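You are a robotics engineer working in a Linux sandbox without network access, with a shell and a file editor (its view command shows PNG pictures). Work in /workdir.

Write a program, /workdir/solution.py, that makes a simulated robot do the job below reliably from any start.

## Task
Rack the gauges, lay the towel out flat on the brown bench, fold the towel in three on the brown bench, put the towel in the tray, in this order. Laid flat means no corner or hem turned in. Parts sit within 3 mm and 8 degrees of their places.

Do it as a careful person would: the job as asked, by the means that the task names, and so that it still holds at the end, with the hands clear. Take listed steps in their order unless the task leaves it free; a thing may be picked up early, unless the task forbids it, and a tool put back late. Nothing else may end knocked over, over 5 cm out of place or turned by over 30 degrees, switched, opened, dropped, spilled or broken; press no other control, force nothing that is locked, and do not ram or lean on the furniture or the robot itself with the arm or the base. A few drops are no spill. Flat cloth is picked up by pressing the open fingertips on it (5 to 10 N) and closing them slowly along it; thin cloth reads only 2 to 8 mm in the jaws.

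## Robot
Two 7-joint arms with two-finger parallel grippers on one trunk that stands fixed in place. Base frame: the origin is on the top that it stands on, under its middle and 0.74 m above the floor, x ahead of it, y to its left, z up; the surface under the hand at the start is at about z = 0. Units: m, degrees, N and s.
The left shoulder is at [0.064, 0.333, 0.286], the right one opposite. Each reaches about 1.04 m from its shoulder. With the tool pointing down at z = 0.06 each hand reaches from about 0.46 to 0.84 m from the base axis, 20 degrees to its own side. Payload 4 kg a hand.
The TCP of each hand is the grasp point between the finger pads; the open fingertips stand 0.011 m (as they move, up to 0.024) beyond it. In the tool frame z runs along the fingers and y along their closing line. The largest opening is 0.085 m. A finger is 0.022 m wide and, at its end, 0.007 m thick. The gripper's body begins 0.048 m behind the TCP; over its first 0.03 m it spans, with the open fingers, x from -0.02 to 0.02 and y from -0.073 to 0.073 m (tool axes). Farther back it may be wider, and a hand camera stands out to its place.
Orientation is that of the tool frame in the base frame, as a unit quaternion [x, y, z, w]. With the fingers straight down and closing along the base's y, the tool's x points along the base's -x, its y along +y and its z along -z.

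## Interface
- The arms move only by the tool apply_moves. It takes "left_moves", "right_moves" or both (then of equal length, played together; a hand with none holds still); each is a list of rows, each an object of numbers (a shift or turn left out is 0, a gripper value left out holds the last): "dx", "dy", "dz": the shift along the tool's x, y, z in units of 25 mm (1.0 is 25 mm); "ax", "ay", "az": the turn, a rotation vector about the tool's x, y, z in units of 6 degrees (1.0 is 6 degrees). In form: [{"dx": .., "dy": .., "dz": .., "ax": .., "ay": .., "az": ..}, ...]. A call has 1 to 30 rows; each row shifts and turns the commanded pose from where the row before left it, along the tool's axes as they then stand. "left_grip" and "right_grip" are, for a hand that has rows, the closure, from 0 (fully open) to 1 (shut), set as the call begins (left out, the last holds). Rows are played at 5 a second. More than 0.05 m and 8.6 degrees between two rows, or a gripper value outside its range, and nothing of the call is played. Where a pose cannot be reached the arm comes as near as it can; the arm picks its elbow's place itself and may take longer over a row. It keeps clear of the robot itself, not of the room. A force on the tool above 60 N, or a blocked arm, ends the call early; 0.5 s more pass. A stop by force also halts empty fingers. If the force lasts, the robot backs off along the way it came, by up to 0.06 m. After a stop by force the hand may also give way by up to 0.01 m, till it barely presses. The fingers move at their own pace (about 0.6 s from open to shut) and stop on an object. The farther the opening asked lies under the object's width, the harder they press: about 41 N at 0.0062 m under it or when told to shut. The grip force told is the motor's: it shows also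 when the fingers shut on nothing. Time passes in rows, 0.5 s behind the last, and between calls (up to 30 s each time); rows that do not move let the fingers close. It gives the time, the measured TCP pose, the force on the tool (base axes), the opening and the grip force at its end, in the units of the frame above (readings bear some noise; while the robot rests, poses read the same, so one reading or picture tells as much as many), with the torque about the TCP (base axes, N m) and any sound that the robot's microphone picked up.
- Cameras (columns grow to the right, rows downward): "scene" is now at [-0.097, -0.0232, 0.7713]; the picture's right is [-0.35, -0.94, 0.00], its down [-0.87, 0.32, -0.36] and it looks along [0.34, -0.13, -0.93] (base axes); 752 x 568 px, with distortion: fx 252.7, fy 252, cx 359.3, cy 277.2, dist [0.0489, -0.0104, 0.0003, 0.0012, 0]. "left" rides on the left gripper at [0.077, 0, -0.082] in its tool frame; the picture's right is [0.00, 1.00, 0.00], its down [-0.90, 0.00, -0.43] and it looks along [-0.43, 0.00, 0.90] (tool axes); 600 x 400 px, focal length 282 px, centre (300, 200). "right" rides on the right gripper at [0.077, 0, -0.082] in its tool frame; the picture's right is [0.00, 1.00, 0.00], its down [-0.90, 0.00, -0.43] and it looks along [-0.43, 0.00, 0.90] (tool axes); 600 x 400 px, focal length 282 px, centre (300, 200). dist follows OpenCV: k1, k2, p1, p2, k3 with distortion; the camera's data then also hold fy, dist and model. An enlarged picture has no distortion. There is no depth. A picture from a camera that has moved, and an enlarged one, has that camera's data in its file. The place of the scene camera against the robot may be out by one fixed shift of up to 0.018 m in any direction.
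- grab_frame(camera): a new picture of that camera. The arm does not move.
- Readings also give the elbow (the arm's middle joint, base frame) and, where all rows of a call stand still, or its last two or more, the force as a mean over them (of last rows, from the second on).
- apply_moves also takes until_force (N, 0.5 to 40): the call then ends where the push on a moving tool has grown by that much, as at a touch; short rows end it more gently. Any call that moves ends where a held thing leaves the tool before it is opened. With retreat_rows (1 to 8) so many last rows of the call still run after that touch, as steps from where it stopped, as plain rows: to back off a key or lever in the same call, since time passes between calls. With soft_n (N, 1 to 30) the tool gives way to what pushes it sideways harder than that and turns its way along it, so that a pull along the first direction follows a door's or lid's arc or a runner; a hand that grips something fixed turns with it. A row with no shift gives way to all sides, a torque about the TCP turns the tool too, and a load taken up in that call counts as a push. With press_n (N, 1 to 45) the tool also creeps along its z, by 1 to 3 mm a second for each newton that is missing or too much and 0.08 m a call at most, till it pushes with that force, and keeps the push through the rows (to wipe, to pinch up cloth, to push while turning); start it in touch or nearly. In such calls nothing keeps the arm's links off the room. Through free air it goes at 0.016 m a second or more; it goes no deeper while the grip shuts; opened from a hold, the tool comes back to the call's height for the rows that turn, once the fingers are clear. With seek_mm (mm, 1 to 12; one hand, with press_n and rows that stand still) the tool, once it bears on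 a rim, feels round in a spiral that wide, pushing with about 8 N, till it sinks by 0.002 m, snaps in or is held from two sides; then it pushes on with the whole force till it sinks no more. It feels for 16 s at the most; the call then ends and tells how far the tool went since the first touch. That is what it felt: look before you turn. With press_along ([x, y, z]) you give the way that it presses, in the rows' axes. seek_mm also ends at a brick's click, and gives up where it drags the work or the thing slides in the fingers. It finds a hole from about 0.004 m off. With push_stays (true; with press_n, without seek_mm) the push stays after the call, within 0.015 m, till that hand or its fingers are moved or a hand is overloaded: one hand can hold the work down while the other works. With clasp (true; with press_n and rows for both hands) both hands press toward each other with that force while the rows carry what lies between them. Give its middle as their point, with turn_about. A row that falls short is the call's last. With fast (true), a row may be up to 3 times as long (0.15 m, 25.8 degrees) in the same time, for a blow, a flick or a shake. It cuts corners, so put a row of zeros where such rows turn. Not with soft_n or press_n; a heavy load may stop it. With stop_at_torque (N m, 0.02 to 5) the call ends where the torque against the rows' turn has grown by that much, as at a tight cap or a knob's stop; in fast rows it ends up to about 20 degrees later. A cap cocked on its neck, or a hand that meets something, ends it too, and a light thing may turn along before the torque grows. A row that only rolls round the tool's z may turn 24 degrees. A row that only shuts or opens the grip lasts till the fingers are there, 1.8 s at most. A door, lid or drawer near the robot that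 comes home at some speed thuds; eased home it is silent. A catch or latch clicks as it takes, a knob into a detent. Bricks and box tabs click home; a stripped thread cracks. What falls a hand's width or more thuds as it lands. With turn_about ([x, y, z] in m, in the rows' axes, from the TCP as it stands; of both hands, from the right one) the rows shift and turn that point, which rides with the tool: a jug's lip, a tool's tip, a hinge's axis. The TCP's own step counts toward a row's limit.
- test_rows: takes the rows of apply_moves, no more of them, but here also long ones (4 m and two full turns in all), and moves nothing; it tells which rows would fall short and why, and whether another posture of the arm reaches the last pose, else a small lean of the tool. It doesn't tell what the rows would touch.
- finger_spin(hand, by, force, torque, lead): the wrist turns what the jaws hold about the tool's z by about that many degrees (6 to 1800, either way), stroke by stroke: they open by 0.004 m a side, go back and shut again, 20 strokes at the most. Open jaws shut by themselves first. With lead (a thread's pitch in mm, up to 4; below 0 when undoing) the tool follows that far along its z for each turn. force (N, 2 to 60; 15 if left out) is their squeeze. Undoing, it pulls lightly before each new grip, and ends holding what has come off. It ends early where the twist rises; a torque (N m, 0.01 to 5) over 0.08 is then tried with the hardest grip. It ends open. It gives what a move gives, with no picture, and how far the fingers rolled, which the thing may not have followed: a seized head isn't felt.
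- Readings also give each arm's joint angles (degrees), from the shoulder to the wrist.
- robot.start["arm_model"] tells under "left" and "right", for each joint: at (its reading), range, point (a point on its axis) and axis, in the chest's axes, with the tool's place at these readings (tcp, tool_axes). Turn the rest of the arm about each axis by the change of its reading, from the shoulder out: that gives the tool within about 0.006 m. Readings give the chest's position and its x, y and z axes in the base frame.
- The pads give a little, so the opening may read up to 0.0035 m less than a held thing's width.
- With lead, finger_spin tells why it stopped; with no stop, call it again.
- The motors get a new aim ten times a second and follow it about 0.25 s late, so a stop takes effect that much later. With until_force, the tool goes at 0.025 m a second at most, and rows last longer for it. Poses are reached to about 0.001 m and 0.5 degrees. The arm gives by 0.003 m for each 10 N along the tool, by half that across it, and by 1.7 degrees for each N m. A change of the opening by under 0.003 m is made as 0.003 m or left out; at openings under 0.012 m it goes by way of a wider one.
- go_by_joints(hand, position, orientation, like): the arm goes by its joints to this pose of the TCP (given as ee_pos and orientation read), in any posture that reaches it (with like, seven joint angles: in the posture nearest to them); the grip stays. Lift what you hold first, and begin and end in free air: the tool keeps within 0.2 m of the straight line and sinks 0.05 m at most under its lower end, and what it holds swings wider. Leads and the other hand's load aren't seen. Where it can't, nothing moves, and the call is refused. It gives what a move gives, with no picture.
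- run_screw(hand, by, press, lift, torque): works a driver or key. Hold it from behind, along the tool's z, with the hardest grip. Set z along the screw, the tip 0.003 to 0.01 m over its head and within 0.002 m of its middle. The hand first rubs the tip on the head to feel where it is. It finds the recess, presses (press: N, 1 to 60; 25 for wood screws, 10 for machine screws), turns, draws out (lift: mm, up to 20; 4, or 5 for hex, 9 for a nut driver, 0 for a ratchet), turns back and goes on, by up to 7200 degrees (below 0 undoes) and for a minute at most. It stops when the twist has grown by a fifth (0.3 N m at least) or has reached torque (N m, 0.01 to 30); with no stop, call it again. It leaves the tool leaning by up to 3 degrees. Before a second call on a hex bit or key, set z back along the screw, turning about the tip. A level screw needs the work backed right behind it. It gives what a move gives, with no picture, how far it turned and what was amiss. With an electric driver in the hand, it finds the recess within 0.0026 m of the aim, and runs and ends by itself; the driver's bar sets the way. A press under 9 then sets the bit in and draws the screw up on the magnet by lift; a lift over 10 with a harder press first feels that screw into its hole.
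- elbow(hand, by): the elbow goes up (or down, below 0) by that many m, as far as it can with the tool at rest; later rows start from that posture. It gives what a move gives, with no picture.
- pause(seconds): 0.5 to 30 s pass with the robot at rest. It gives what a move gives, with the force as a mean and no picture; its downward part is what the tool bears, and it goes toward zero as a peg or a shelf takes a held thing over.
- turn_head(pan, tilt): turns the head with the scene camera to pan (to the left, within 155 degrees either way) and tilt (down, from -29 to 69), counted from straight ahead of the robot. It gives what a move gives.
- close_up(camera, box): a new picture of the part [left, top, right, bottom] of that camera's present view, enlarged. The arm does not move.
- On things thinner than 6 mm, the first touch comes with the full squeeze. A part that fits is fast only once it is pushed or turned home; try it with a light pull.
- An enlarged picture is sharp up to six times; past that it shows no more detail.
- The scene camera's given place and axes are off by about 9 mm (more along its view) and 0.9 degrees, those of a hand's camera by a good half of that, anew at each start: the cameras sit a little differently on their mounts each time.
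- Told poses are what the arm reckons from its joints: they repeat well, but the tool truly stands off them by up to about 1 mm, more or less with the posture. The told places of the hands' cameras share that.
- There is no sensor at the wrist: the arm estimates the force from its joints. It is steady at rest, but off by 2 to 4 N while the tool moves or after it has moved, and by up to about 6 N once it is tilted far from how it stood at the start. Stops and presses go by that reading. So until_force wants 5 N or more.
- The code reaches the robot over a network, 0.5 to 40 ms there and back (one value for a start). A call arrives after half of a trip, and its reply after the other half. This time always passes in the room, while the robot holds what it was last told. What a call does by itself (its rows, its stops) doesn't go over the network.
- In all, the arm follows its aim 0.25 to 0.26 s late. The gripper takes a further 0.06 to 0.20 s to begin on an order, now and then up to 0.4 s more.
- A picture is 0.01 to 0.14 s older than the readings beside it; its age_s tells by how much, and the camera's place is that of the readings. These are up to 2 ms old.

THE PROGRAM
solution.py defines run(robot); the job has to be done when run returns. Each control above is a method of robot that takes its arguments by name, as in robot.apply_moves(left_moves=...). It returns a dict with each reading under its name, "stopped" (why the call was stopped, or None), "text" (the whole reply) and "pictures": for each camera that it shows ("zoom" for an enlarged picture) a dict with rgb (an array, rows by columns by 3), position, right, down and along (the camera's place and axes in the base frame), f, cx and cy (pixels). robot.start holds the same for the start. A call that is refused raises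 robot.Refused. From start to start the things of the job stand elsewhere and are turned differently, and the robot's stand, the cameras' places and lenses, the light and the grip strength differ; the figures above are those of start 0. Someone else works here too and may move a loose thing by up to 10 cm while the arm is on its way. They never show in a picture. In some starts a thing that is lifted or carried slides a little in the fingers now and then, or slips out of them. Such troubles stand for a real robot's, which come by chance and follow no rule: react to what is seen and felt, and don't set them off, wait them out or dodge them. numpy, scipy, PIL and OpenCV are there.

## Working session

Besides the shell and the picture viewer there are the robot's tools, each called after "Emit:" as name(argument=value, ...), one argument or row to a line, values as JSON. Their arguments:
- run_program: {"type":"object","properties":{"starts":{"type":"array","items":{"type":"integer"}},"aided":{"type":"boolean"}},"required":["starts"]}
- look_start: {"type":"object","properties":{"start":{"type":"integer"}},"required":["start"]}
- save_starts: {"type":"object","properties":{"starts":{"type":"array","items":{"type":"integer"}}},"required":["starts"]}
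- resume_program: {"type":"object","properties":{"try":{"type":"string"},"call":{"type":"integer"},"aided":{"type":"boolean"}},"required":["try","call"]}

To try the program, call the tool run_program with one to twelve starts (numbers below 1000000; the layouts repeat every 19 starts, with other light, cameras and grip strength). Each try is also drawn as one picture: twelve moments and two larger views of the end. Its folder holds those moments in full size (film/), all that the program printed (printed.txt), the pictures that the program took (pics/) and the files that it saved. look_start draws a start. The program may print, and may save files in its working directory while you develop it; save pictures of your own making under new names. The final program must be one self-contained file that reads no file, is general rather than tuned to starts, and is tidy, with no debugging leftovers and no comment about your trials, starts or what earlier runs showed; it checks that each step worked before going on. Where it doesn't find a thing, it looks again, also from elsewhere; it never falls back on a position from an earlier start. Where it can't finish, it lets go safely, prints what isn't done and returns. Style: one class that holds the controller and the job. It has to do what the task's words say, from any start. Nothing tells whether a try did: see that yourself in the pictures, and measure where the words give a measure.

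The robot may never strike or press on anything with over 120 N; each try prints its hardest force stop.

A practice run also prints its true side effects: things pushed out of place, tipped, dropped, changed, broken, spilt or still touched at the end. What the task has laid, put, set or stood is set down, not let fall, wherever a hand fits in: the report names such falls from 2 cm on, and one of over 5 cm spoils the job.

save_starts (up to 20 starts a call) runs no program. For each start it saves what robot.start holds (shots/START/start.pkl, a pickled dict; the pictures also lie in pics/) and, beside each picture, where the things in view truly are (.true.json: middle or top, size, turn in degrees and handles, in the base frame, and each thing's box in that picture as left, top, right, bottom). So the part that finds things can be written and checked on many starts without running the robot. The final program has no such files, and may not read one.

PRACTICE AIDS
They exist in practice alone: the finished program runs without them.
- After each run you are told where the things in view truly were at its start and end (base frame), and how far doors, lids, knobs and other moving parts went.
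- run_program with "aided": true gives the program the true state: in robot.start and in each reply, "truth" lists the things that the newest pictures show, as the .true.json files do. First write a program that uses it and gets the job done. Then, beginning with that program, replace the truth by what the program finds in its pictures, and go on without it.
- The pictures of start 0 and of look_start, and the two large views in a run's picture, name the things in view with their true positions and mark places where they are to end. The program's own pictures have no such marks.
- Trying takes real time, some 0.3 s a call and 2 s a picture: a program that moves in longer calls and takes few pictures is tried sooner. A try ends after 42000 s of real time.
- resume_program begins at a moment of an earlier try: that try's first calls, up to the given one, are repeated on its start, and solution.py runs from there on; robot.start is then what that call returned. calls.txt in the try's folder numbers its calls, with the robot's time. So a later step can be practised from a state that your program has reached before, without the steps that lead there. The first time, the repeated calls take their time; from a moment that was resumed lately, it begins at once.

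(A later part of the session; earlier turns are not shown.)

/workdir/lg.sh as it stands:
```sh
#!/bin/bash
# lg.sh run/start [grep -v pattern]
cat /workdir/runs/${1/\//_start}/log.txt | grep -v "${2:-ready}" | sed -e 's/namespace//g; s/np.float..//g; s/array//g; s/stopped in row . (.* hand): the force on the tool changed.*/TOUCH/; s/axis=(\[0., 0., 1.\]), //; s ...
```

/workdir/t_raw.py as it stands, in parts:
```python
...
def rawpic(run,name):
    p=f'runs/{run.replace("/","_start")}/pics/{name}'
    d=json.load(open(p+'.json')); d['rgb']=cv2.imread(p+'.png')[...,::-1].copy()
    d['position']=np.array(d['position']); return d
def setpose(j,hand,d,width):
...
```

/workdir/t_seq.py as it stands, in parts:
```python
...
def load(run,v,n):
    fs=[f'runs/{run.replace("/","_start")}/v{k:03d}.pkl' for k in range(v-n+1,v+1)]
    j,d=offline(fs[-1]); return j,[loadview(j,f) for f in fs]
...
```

View /workdir/v/sheet.png

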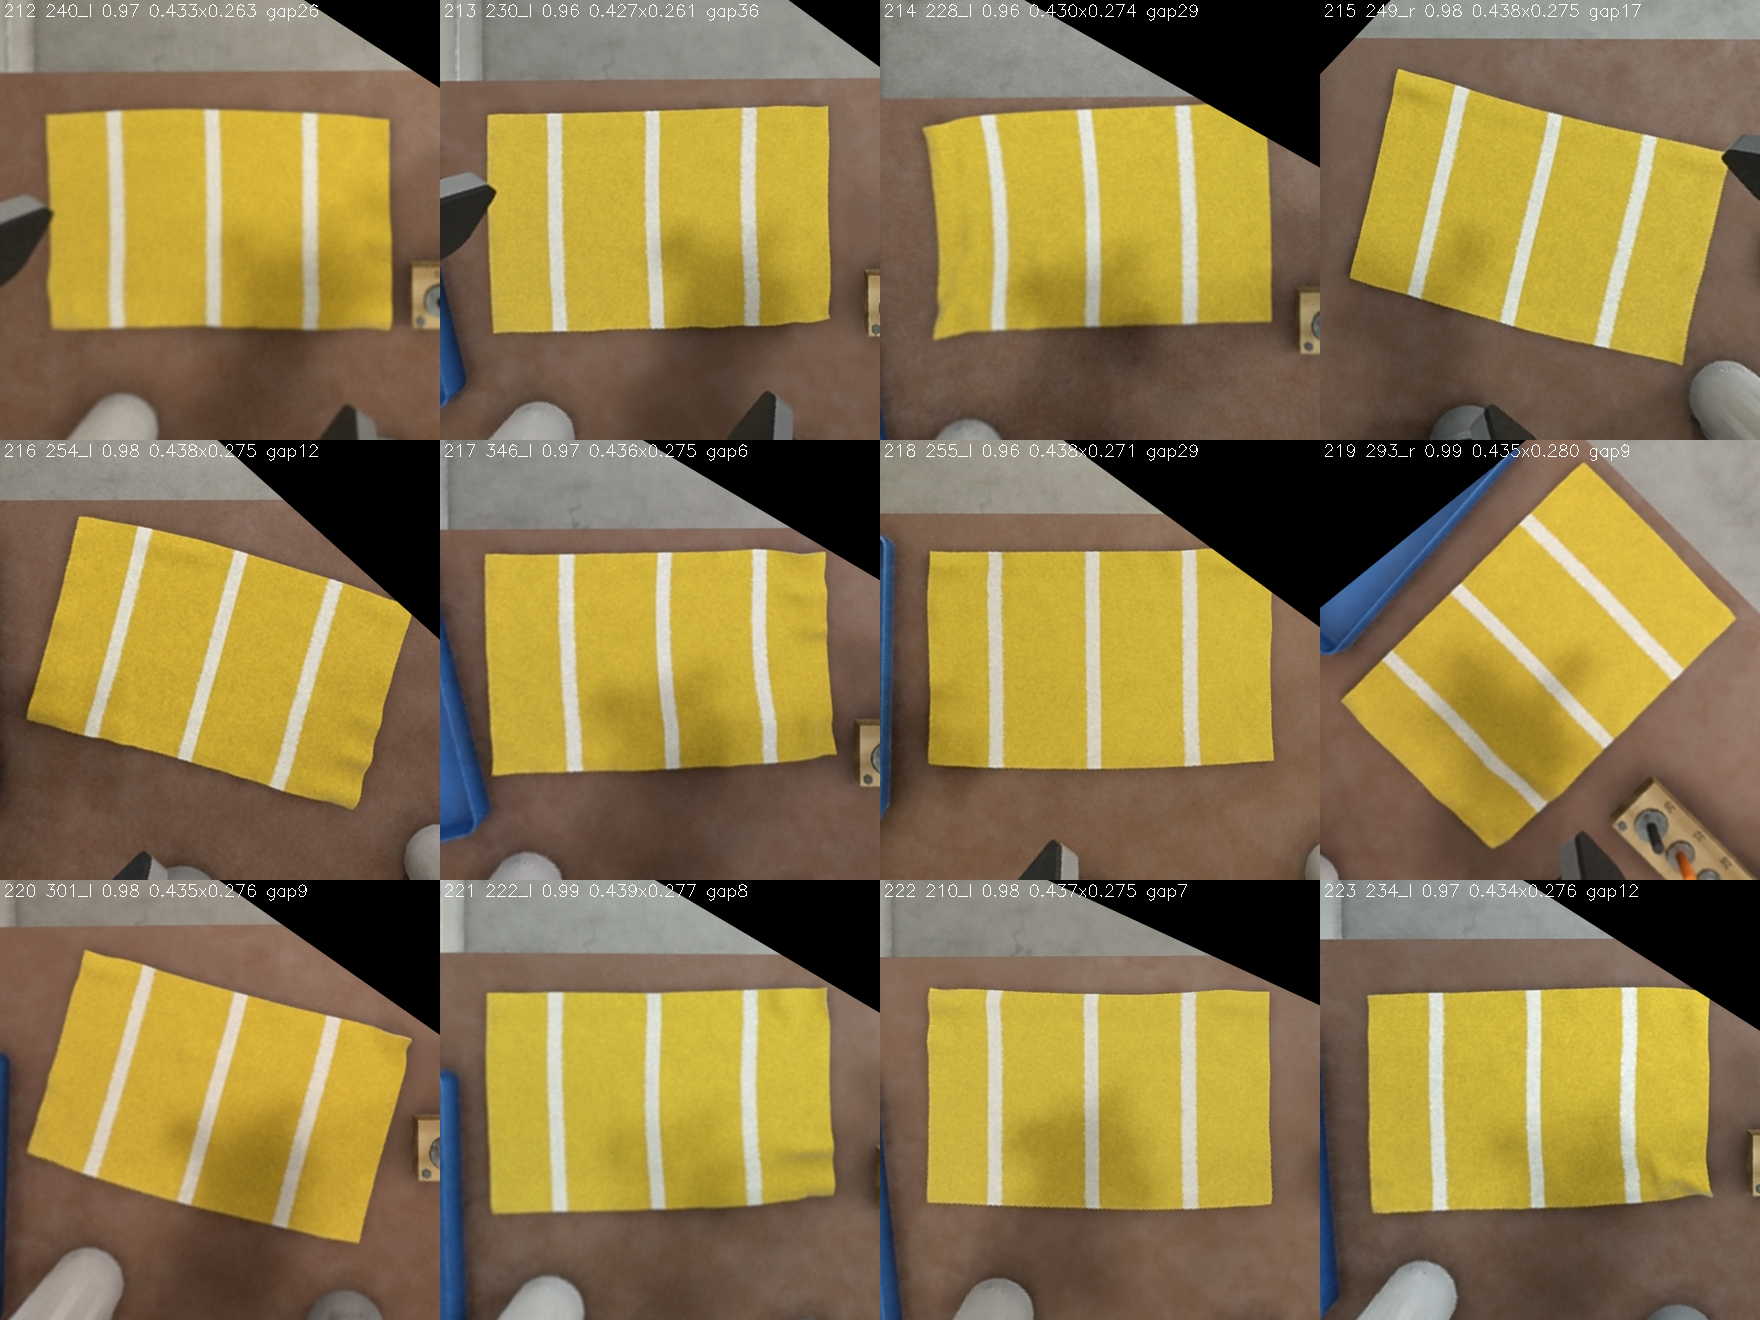

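View /workdir/runs/017_start217/film.png

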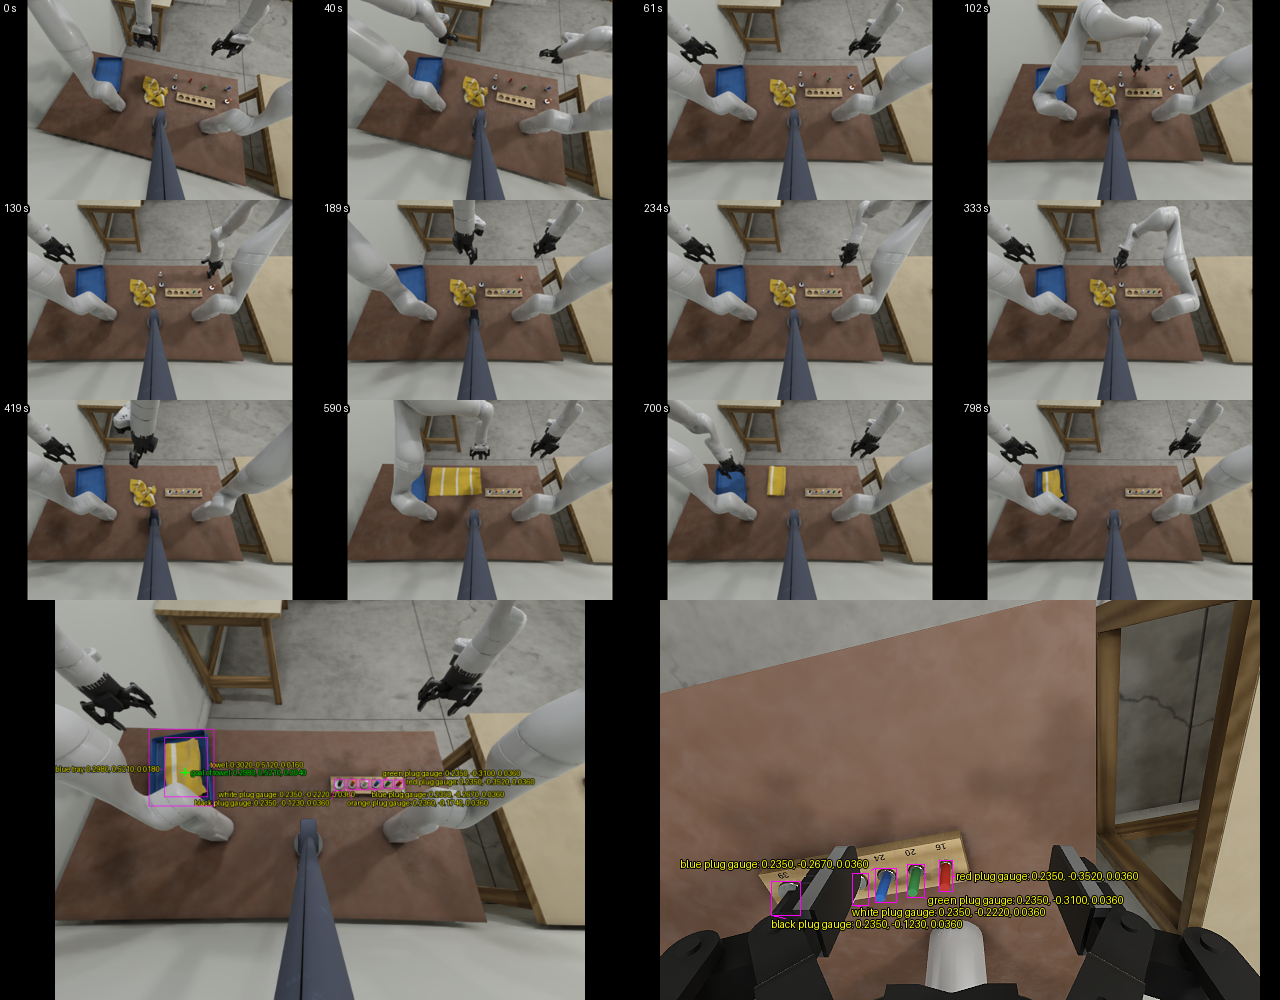

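```bash
cd /workdir; cat > t_slip.py <<'E'
# per unaided run: the picture sequence in the gauge phase (S survey, g plain look, z zoom, H high view)
from t_raw import *
for run in sys.argv[1:]:
    P=f'runs/{run.replace("/","_start")}/pics/'
    names=sorted(os.path.basename(f)[:-4] for f in glob.glob(P+'*.png')); o=''
    for n in names:
        if n[:3]=='000' or 'scene' in n: continue
        d=json.load(open(P+n+'.json')); z=d['position'][2]
        c='z' if 'zoom' in n else 'S' if abs(z-0.42)<0.012 or abs(z-0.36)<0.004 else 'H' if abs(z-0.5)<0.03 else n[4]
        if c=='S' and o[-1:]!='S': o+=' ['+n[:3]+']'
        if c in 'lr' and o[-1:] in 'zS': o+=' '
        if c=='H' and 'H' not in o: o+=' ['+n[:3]+']'
        o+=c
    print(run,o)
E
python3 t_slip.py $(for s in $(seq 212 223); do echo 017/$s; done)
```

```text
017/212  lrlrlr [017]SSSSSSS lzzz lzzz rz rz rzzz lzzz lzzz lzzz [168]HlHHrlHHlrHHlrHrlHHlHrlHHHlH
017/213  lrlrlr [017]SSSSSSS lzzz lzzz lzzz lzzz rzzz lzzz [153]HlrHlrHrlHHlrHrlHHlHrlHHHlH
017/214  lrlrlr [017]SSSSSSS lzzz lzzz lzzz lzzz lzzz lzzz [151]HrlHlrHHlrHHlrHrlHHlHrlHHHlH
017/215  lrlrlr [017]SSSSSSS rzzz rz rz rzzz rzzz rzzz rzzz rzzz [161]HlHHlrHHHHHrlHHrlHHlrHHrHlrHHHlH
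017/216  lrlrlr [017]SSSSSSS rzzz rzzz rzzz rzzz rzzz rzzz [147]HrHHrlHHrlHHlrHHrlHHlrHHrlHHHrH
017/217  lrlrlr [017]SSSSSSS lzzz lzzz rzzz lzzz rz [132]SSSSS rz rz [170]SSSSS rz [197]SSSSS rzz lzzz lz lz lzzz [275]HrHHlrHrlHlrHrlHHlHrlHHHlH
017/218  lrlrlr [017]SSSSSSS rzzz rzzz rzzz rzzz rzzz rzzz [150]HrHHrlHrlHHrlHHrlHHrlHHrlHHHrH
017/219  lrlrlr [017]SSSSSSS rzzz rz rz lzzz rzzz lzzz lzzz [157]HlrHrlHHlrHrlHlrHHlrHrlHHrlHHH
017/220  lrlrlr [017]SSSSSSS rzzz rzzz lzzz lzzz lzzz lzzz [150]HrlHlrHHrlHHrlHHrlHHHHrlHlrHrlHHlHrlHHHlH
017/221  lrlrlr [017]SSSSSSS lzzz lzzz lzzz lzzz rzzz rzzz [155]HlHHlrHrlHlrHrlHHlHrlHHHlH
017/222  lrlrlr [017]SSSSSSS rzzz lzzz lzzz lzzz lz lz lzzz lzzz [161]HlrHrlHlrHrlHHlHrlHHHlH
017/223  lrlrlr [017]SSSSSSS lzzz lzzz lzzz lzzz lzzz rzzz [152]HlrHrlHrlHHlrHrlHHlHrlHHHlH
```

```bash
cd /workdir; cd runs/017_start217/pics; ls *.png | sed -n 22,90p | tr '\n' ' '; cd /workdir; cat mont.py; python3 mont.py v/sheet.png 5 360 $(ls runs/017_start217/pics/*.png | awk -F/ '{n=substr($4,1,3)+0; if(n>=108 && n<=240) print}')
```

```text
063_left.png 064_zoom.png 072_zoom.png 078_zoom.png 084_right.png 085_zoom.png 092_zoom.png 098_zoom.png 103_left.png 104_zoom.png 111_zoom.png 116_zoom.png 121_right.png 122_zoom.png 132_left.png 135_left.png 137_left.png 142_right.png 144_right.png 149_right.png 150_zoom.png 159_right.png 160_zoom.png 170_left.png 172_left.png 175_left.png 179_right.png 181_right.png 186_right.png 187_zoom.png 197_left.png 199_left.png 201_left.png 206_right.png 208_right.png 213_right.png 214_zoom.png 221_zoom.png 231_left.png 232_zoom.png 238_zoom.png 243_zoom.png 246_left.png 247_zoom.png 255_left.png 256_zoom.png 258_left.png 259_zoom.png 265_zoom.png 271_zoom.png 275_right.png 280_right.png 294_left.png 299_right.png 304_left.png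 305_right.png 324_left.png 329_right.png 330_left.png 346_left.png 353_left.png 354_right.png 369_left.png 376_right.png 377_left.png 392_left.png 394_left.png 399_left.png 408_left.png import sys,cv2,numpy as np
# mont.py out cols width files...
out=sys.argv[1]; cols=int(sys.argv[2]); w=int(sys.argv[3]); fs=sys.argv[4:]
ims=[]
for f in fs:
    im=cv2.imread(f)
    im=cv2.resize(im,(w,int(im.shape[0]*w/im.shape[1])),interpolation=cv2.INTER_AREA)
    cv2.putText(im,f.split('/')[-1][:-4],(4,14),0,0.45,(0,255,255),1)
    ims.append(im)
rows=[]
for i in range(0,len(ims),cols):
    r=ims[i:i+cols]; h=max(x.shape[0] for x in r)
    r=[np.pad(x,((0,h-x.shape[0]),(0,0),(0,0))) for x in r]
    while len(r)<cols: r.append(np.zeros_like(r[0]))
    rows.append(np.hstack(r))
cv2.imwrite(out,np.vstack(rows))
```

View /workdir/v/sheet.png

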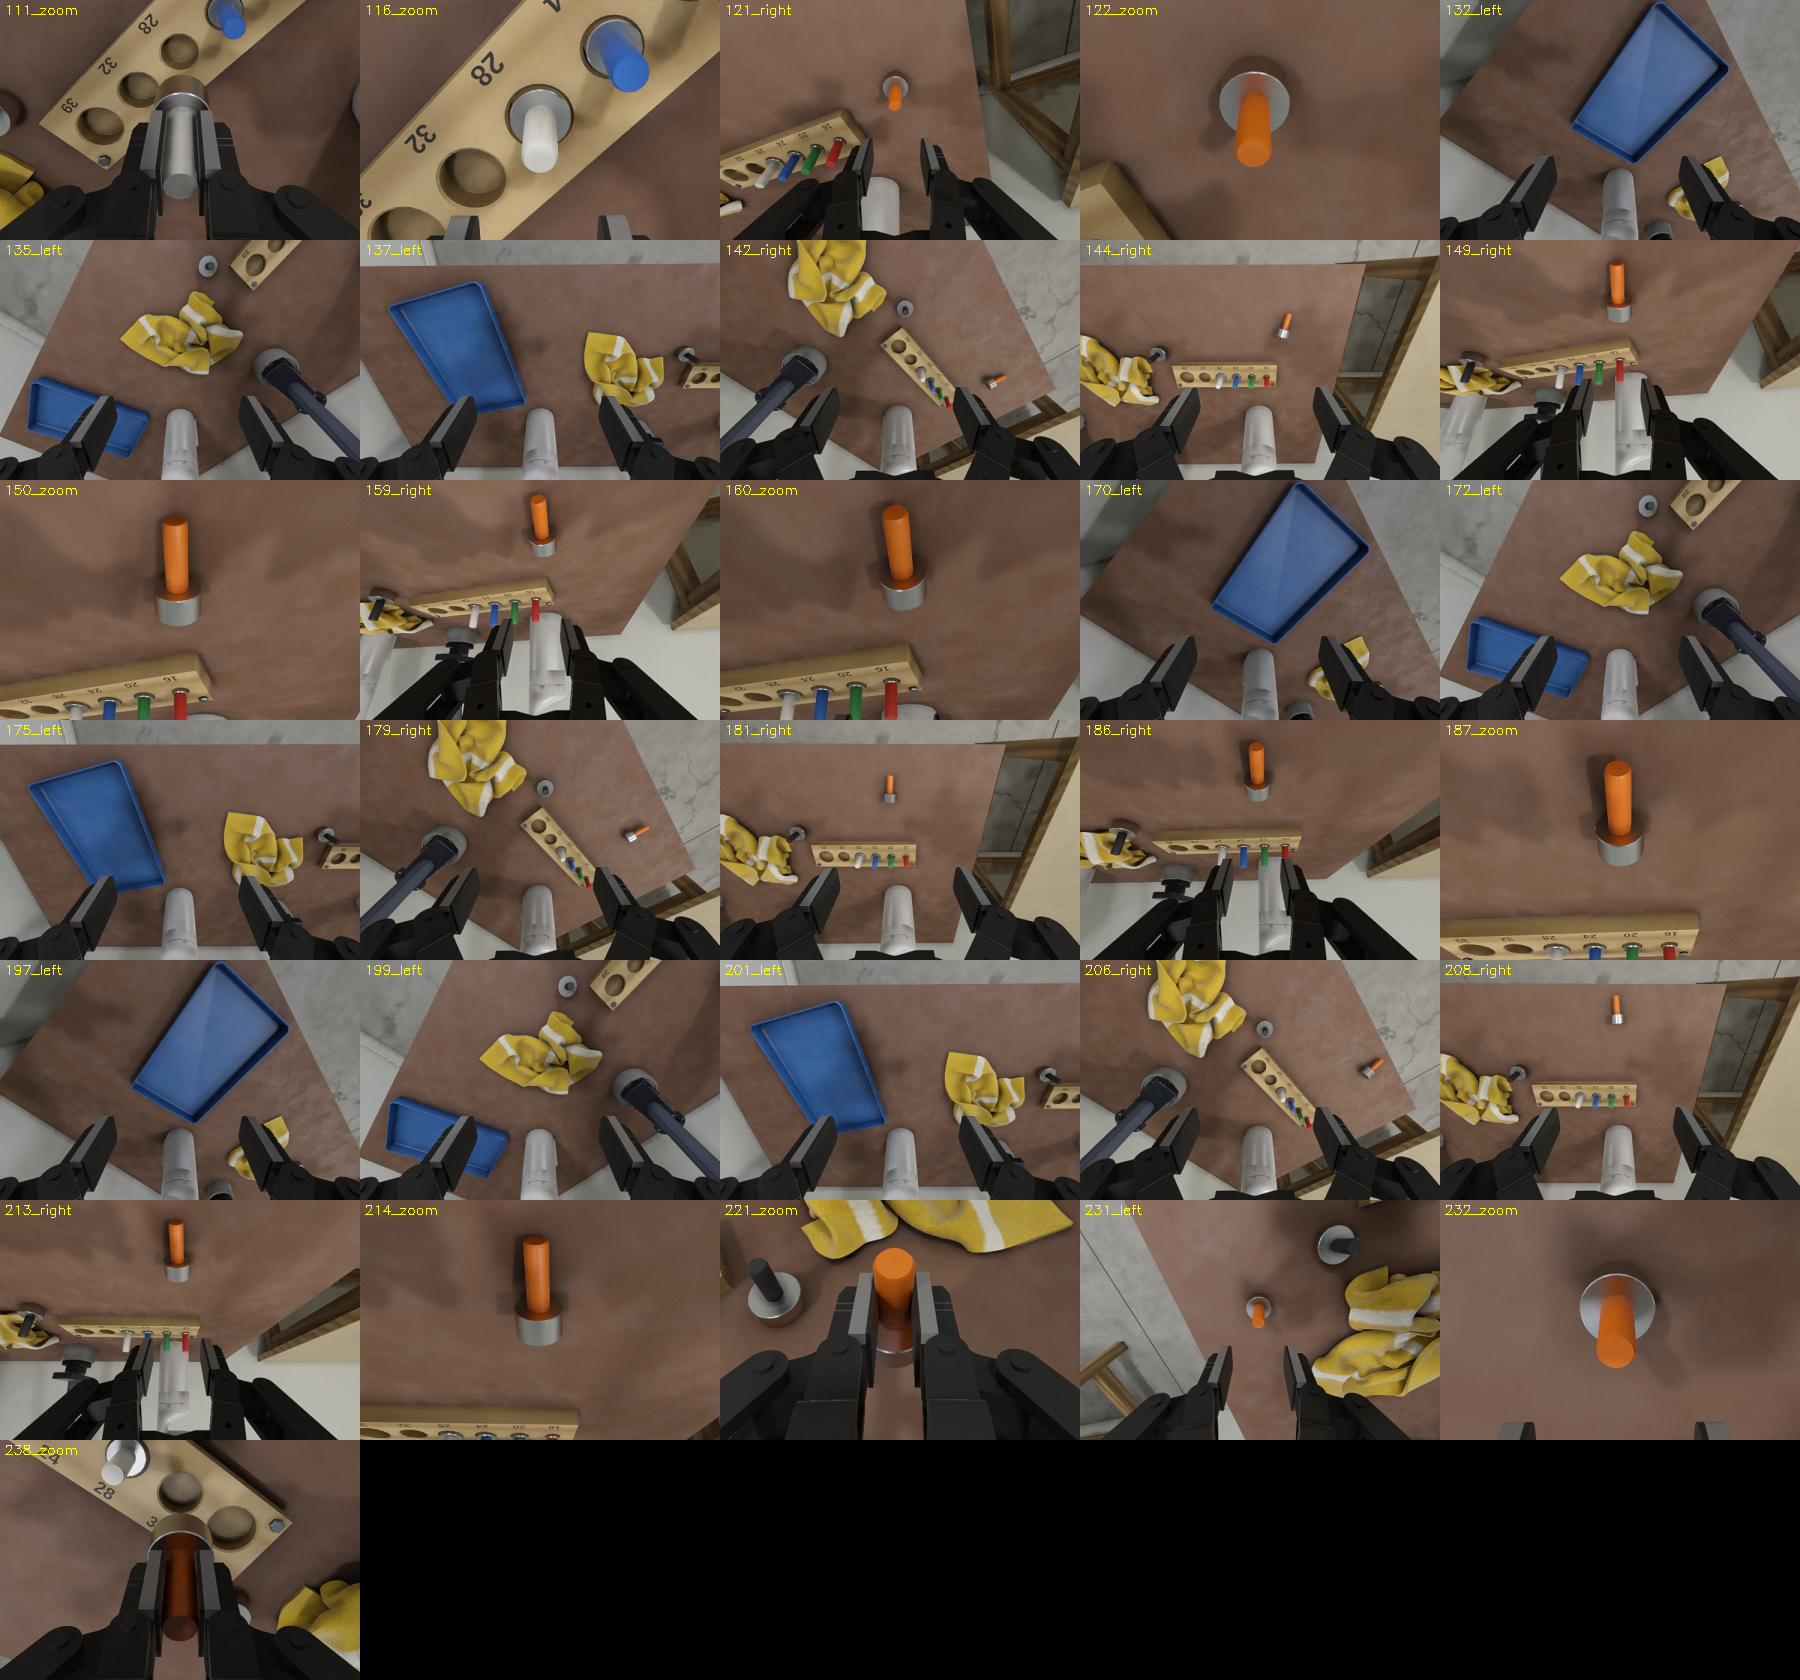

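```bash
cd /workdir; sed -n 119,225p runs/017_start217/calls.txt | awk '{printf "%s:%s:%s  ", $1,$2,substr($4,1,5)} NR%8==0{print ""}'; echo; cat runs/017_start217/printed.txt | head; for r in runs/01[0124]_start*; do grep -H -i "lost\|slip\|dropped\|!! .*thud\|heard\|sound" $r/log.txt | cut -c1-200; done | head -70
```

```text
119:210.3:apply  120:212.7:go_by  121:214.0:apply  122:214.0:grab_  123:215.1:close  124:216.2:apply  125:218.7:apply  126:219.8:apply  
127:221.0:apply  128:222.1:apply  129:223.0:apply  130:224.4:go_by  131:224.4:grab_  132:225.5:close  133:226.6:apply  134:229.1:apply  
135:230.2:apply  136:232.3:apply  137:234.3:go_by  138:236.6:go_by  139:238.3:go_by  140:239.5:apply  141:239.5:grab_  142:244.6:go_by  
143:244.7:grab_  144:247.6:go_by  145:247.6:grab_  146:249.9:go_by  147:253.3:go_by  148:254.6:apply  149:254.6:grab_  150:257.5:go_by  
151:257.6:grab_  152:267.1:apply  153:269.7:go_by  154:270.8:apply  155:270.9:grab_  156:271.9:close  157:272.9:apply  158:275.5:apply  
159:276.6:apply  160:278.7:apply  161:281.0:go_by  162:283.3:go_by  163:285.1:go_by  164:286.4:apply  165:286.4:grab_  166:291.6:go_by  
167:291.6:grab_  168:294.5:go_by  169:294.5:grab_  170:296.8:go_by  171:300.2:go_by  172:301.5:apply  173:301.5:grab_  174:304.5:go_by  
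175:304.5:grab_  176:312.3:apply  177:315.1:go_by  178:316.2:apply  179:316.2:grab_  180:317.0:close  181:318.0:apply  182:320.6:apply  
183:321.5:apply  184:323.6:apply  185:328.2:go_by  186:332.3:go_by  187:332.3:close  188:333.3:apply  189:335.7:apply  190:336.8:apply  
191:338.1:apply  192:346.4:go_by  193:347.3:apply  194:351.4:go_by  195:351.4:grab_  196:351.6:close  197:352.4:apply  198:354.9:apply  
199:356.1:apply  200:358.0:apply  201:359.9:go_by  202:359.9:close  203:361.0:apply  204:363.3:apply  205:364.2:apply  206:365.5:apply  
207:365.6:close  208:367.6:go_by  209:368.5:apply  210:368.5:grab_  211:368.7:close  212:369.5:apply  213:372.0:apply  214:373.1:apply  
215:374.9:apply  216:376.1:apply  217:379.2:go_by  218:379.2:grab_  219:379.3:close  220:381.8:go_by  221:381.8:grab_  222:381.9:close  
223:382.8:apply  224:385.3:apply  225:386.4:apply  
Done.
```

```bash
cd /workdir; sed -n 90,137p runs/017_start217/calls.txt | awk '{printf "%s:%s:%s  ", $1,$2,substr($4,1,5)} NR%8==0{print ""}'; echo; cat runs/017_start217/pics/149_right.json; echo; cat src/50_gauges.py | sed -n '/def take_gauge/,/def slip_out/p'; for r in runs/01[0124]_start*; do grep -H -i "held\|took\|taken\|lifted" $r/log.txt | cut -c1-200; done | head -20
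```

```text
90:158.1:apply  91:160.3:apply  92:161.5:apply  93:162.8:apply  94:162.8:close  95:168.5:go_by  96:169.4:apply  97:171.1:go_by  
98:171.2:grab_  99:171.3:close  100:172.2:apply  101:174.7:apply  102:175.8:apply  103:177.8:apply  104:179.9:go_by  105:181.4:go_by  
106:183.2:go_by  107:184.3:apply  108:184.3:grab_  109:189.4:go_by  110:189.4:grab_  111:192.4:go_by  112:192.4:grab_  113:194.7:go_by  
114:198.1:go_by  115:199.4:apply  116:199.4:grab_  117:202.3:go_by  118:202.4:grab_  119:210.3:apply  120:212.7:go_by  121:214.0:apply  
122:214.0:grab_  123:215.1:close  124:216.2:apply  125:218.7:apply  126:219.8:apply  127:221.0:apply  128:222.1:apply  129:223.0:apply  
130:224.4:go_by  131:224.4:grab_  132:225.5:close  133:226.6:apply  134:229.1:apply  135:230.2:apply  136:232.3:apply  137:234.3:go_by  

{"position": [0.5092, -0.4404, 0.1527], "right": [-0.3127, -0.9499, 0.0005], "down": [-0.3919, 0.1295, 0.9109], "along": [-0.8652, 0.2847, -0.4128], "f": 281.5, "cx": 300.0, "cy": 200.0, "age_s": 0.075}
    def take_gauge(self, name, hand, pose):
        """Look at a gauge once more, grip it and lift it. Tells whether the hand now holds it."""
        self.note("take", name, hand, self.posture(hand, *pose) / DEG, np.arcsin(pose[1][2, 0]) / DEG)
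        if not self.approach_gauge(name, hand, pose, 0.038):
            return False
        gauge = self.gauges[name]
        self.tries[name] += 1
        positions, rotations = (array.reshape(-1, *array.shape[2:]) for array in self.grips(gauge))
        best = (rotations * pose[1]).sum((1, 2)).argmax()
        rotation, narrow = rotations[best], self.in_heap(gauge) and gauge.axis[2] == 1
        self.shut_at(hand, (positions[best], rotation), 0.021 if narrow else None)
        if self.holds_gauge(hand):
            self.held = (gauge.base - self.aim[hand][0]) @ rotation, gauge.axis @ rotation
            with_cloth = narrow and self.width(hand) > 2 * HANDLE_RADIUS + 0.001
            self.slip_out(hand, name)
            if with_cloth:
                self.follow({hand: [(self.aim[hand][0] - 0.008 * UP, rotation)]}, until_force=6)
                self.gauges[name] = Record(base=self.at(self.in_hand(hand).base, 0.0), axis=UP)
            else:
                self.rise([hand], step=0.015)
                if self.holds_gauge(hand):
                    return True
        self.hold([hand], opening=0.038)
        self.rise([hand])
        return False

    def slip_out(self, hand, name):
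runs/010_start38/log.txt:[76s w209 c45 v19] held [ 0.0001 -0.0001  0.0006] [[ 0.0003 -0.001 ]] -0.104 0.55 1
runs/010_start38/log.txt:[94s w259 c60 v23] held [-0.0013  0.0004  0.0008] [[-0.0008 -0.0019]] -0.057 0.58 1
runs/010_start38/log.txt:[114s w307 c75 v27] held [-0.0005 -0.0003 -0.0014] [[-0.0011 -0.0016]] -0.008 0.61 1
runs/010_start38/log.txt:[132s w353 c90 v31] held [-0.0022  0.      0.0009] [[-0.0015 -0.0015]] -0.026 0.63 1
runs/010_start38/log.txt:[150s w403 c105 v35] held [-0.0023 -0.0007  0.002 ] [[-0.001  -0.0015]] -0.034 0.48 1
runs/010_start38/log.txt:[168s w450 c120 v39] held [-0.0019 -0.0003  0.0009] [[-0.0012 -0.0014]] -0.021 0.57 1
runs/010_start38/log.txt:[457s w1923 c277 v66] !! stopped in row 2 (right hand): the held thing left the tool; the commanded pose is now the measured one []
runs/010_start39/log.txt:[64s w173 c34 v15] held [-0.0012  0.001   0.0021] [[-0.0002  0.0007]] -0.007 0.61 1
runs/010_start39/log.txt:[88s w249 c51 v19] held [-0.0017  0.0002  0.0007] [[-0.0012 -0.0004]] 0.007 0.6 1
runs/010_start39/log.txt:[108s w298 c66 v23] held [-0.0012  0.0005  0.0025] [[0.0002 0.0002]] -0.019 0.52 1
runs/010_start39/log.txt:[128s w346 c83 v27] held [0.0006 0.0005 0.0011] [[0.001  0.0001]] -0.026 0.49 1
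runs/010_start39/log.txt:[149s w398 c99 v31] held [-0.0016  0.0011  0.0012] [[-0.0009 -0.0005]] -0.012 0.59 1
runs/010_start39/log.txt:[169s w456 c115 v35] held [-0.001   0.0009  0.0038] [[0.001  0.0005]] -0.04 0.61 1
runs/010_start40/log.txt:[66s w172 c34 v15] held [-0.0013 -0.0006  0.0004] [[-0.001 -0.001]] -0.023 0.62 1
runs/010_start40/log.txt:[88s w242 c51 v19] held [-0.0039 -0.      0.0034] [[-0.0013 -0.0003]] -0.001 0.52 1
runs/010_start40/log.txt:[104s w283 c66 v23] held [-0.0021 -0.0002  0.0032] [[-0.0002  0.0001]] -0.02 0.57 1
runs/010_start40/log.txt:[126s w333 c83 v27] held [-0.0004 -0.0007  0.0013] [[ 0.0003 -0.0016]] -0.086 0.58 1
runs/010_start40/log.txt:[158s w419 c110 v35] held [-0.0018 -0.0004  0.0027] [[-0.0002 -0.0001]] -0.022 0.58 1
runs/010_start40/log.txt:[182s w487 c126 v39] held [ 0.0001 -0.0004 -0.0019] [[-0.0009  0.0002]] 0.034 0.55 1
runs/010_start41/log.txt:[70s w194 c36 v15] held [-0.0019 -0.0004  0.0011] [[-0.0011 -0.0018]] -0.033 0.56 1
```

```bash
cd /workdir; python3 - <<'E'
import glob,re
for r in sorted(glob.glob('runs/01[0124]_start*')):
    L=open(r+'/log.txt').read().split('\n'); o=[]
    for l in L:
        m=re.match(r'\[(\d+)s w(\d+) c(\d+) v(\d+)\] (.*)',l)
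        if not m: continue
        t=m[5].split()
        if t[0]=='take': o.append(' '+t[1][:3]+t[2][0])
        elif t[0]=='held': o.append('+')
        elif 'left the tool' in l or (t[0]=='!!' and t[1]=='joints'): o.append('!J' if t[1]=='joints' else '!R')
        elif t[0] in('gauges','GAUGES'): break
    s=''.join(o)
    if '!' in s: print(r[5:],s)
E
W=200 ./lg.sh 014/99 | head -60
```

```text
010_start41  redl+ grel+ blar+ oral+ blul+ whir!J+!R!R++!R!R++!R!R++!R!R!R++++ whil whir+++++++++++ whil whil whil whir whir whil+ whil whir++
010_start44  blar!R blar+ orar+ whir+ blur+ grer!J grer+ redr!R redr+
010_start48 !J redr+ grel+ blul+ whil+ blal+ oral!R oral+
010_start54  blal+ orar!R orar++ redr+ whil+ blur+ grer+
011_start61  redl+ grel+ blul!J blul whir+ orar+ blal blal blal+ blur+ blul+
011_start62  grel+ redl+ blul!J blur+ whil+ oral+ blal++
011_start67  redr+ grel+ grel!J grer blul++ whil+ blal+ oral+ grer grer grer+ grer grer grer grer grer grer grel grel grel grel grer grel grer grer grel grer grer
012_start85  blar+ orar+ whir+ blur!J grer+ redr+ blur blur blur blur
012_start86 !J redr+ grel++ blul!R blul blul blul+ blur+ whil+ blal+ oral+
012_start90  redl!J redl redr+ grel+ blul+ whil+ oral+ blar+
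012_start91  redl+ grel+ blul+ blal+ whir!J whir+ whil+ oral!J oral+
012_start92  blal+ orar+ redr+ whil+ blur+ grer!R grer!R grer+
014_start101  blar+ orar+ whir+ blur+ grer!R grer grer redr+ grer grer+ grer+
014_start104  blar+ orar+ whir+ blur!J blur+ grer+ redr+
014_start105 !J redr+ grel+ blul+ whir+ blal+ oral+
014_start99  grel+ redl+ blul+ whil+ orar!R orar orar!J orar+ blal+
[42s c16 v9] floor [ 1. -0.001] 16807 0.769
[68s c28 v14] plan green (place=([ 0.234, -0.312, 0.006 ]), standing=True, final=True)
[68s c28 v14] take green left [-62.236 64.747 44.921 0. 70.330 -62.236] 0.0
[84s c34 v16] seen (base=([ 0.375, -0.267, 0. ]), score=(0.517))
[90s c37 v16] gripped 0.014 [-0.000 -0.000 0.000] [-1.5 0.4 -0.1] 36.7
[94s c40 v17] held [-0.003 0.000 0.005] [[0. 0.000]] -0.035 0.56 1
[94s c40 v17] hole [0.000 0.002] 0.51
[97s c42 v17] down [ 0.000 -0.000 0.000] [-1.6 0.2 0.3] TOUCH
[100s c45 v18] seated? green [-0.000 -0.000] 0.44
[100s c45 v18] plan red (place=([ 0.235, -0.353, 0.006 ]), standing=True, final=True)
[100s c45 v18] take red left [-76.308 68.283 38.116 -12.466 72.138 -95.122] -12.0
[102s c49 v20] seen (base=([ 0.164, -0.365, 0. ]), score=(0.432))
[107s c52 v20] gripped 0.014 [-0.000 -0.000 -0.000] [0.4 0.9 0.5] 36.8
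[111s c55 v21] held [-0.002 0.000 0.001] [[-0.001 -0.000]] 0.009 0.56 1
[111s c55 v21] hole [-0.000 -0.000] 0.29
[115s c57 v21] down [ 0.000 -0.000 -0.000] [-0.6 -0.8 0.2] TOUCH
[117s c60 v22] seated? red [-0.000 -0.000] 0.42
[117s c60 v22] plan blue (place=([ 0.234, -0.266, 0.006 ]), standing=True, final=True)
[117s c60 v22] take blue left [-55.206 46.123 87.768 0. 46.108 -77.706] 0.0
[121s c64 v24] seen (base=([ 0.363, -0.103, 0. ]), score=(0.580))
[126s c67 v24] gripped 0.014 [0.000 0.000 0.000] [ 0.2 0.7 -1.3] 36.9
[131s c70 v25] held [-0.003 0.000 0.005 ] [[-0. -0.000]] -0.047 0.52 1
[131s c70 v25] hole [0.000 0. ] 0.36
[134s c72 v25] down [0.000 0.000 0.000] [1.7 1.8 2.1] TOUCH
[137s c75 v26] seated? blue [0.000 0.000] 0.53
[137s c75 v26] plan white (place=([ 0.234, -0.221, 0.006 ]), standing=True, final=True)
[137s c75 v26] take white left [ -66.830 65.985 42.091 0. 71.922 -104.330] 0.0
[140s c79 v28] seen (base=([ 0.330, -0.296, 0. ]), score=(0.545))
[144s c82 v28] gripped 0.014 [-0.000 0.000 -0.000] [1.8 2.6 1.7] 37.1
[148s c85 v29] held [-0.000 -0.000 0.000] [[-0.000 -0.001 ]] -0.025 0.5 1
[148s c85 v29] hole [-0.000 0.000] 0.37
[152s c87 v29] down [-0.000 -0.000 -0.000] [-1.4 0.1 -0.5] TOUCH
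[154s c90 v30] seated? white [-0.000 -0.000] 0.55
[154s c90 v30] plan orange (place=([ 0.234, -0.174 , 0.006 ]), standing=True, final=True)
[154s c90 v30] take orange right [ 11.938 37.669 110.170 -9.634 42.666 -25.370] -12.0
[164s c95 v32] seen (base=([ 0.429, -0.288, 0. ]), score=(0.620))
[169s c98 v32] gripped 0.014 [ 0.000 0.000 -0.000] [-1.8 0.7 1.1] 36.5
[171s c99 v32] !! stopped in row 7 (right hand): the held thing left the tool
[172s c100 v32] plan orange (place=([ 0.234, -0.174 , 0.006 ]), standing=True, final=True)
[172s c100 v32] take orange right [ 16.270 34.114 119.422 -23.874 30.510 -60.163] -12.0
[175s c103 v34] seen (base=([ 0.402, -0.256 , 0.017]), axis=([-0.635, 0.768, -0.074]), score=(0.375))
[175s c103 v34] plan orange (place=([-0.11, 0.11, 0. ]), standing=True, final=False)
[175s c103 v34] take orange right [ 54.863 45.851 130.503 -70.688 41.083 -5.356] -39.999
[181s c106 v36] seen (base=([ 0.404, -0.257, 0.020]), axis=([-0.643, 0.731, -0.223]), score=(0.640))
[187s c109 v36] gripped 0.014 [ 0. 0.000 -0.000] [-1.5 -0.4 -0.6] 36.6
[197s c112 v36] !! joints stopped (right hand): the held thing left the tool
[225s c126 v41] plan orange (place=([ 0.234, -0.174 , 0.006 ]), standing=True, final=True)
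[225s c126 v41] take orange right [85.648 45.998 89.799 6.291 55.211 21.558] -12.0
[236s c131 v43] seen (base=([0.068, 0.136, 0. ]), score=(0.637))
[240s c134 v43] gripped 0.013 [-0.000 -0.000 0. ] [-0.9 0.3 -1. ] 36.5
[245s c137 v44] held [-0.000 0.000 0.000] [[ 0.000 -0.000]] -0.029 0.64 1
[245s c137 v44] hole [-0.001 -0.004] 0.36
[248s c139 v44] down [ 0.000 0.001 -0. ] [-1.7 3.2 0.1] TOUCH
[250s c142 v45] seated? orange [0.000 0.001] 0.58
[250s c142 v45] plan black (place=([ 0.233, -0.127, 0.006 ]), standing=True, final=True)
[250s c142 v45] take black left [-47.996 40.010 102.244 0. 37.744 -47.996] 0.0
[259s c147 v47] seen (base=([ 0.372, -0.013, 0. ]), score=(0.543))
[264s c150 v47] gripped 0.014 [-0.000 0.000 0.000] [0.8 0.1 0.9] 36.8
[267s c153 v48] held [-0.002 0.000 0.004] [[ 0.000 -0.000]] -0.046 0.6 1
[267s c153 v48] hole [0.000 0.003] 0.31
```

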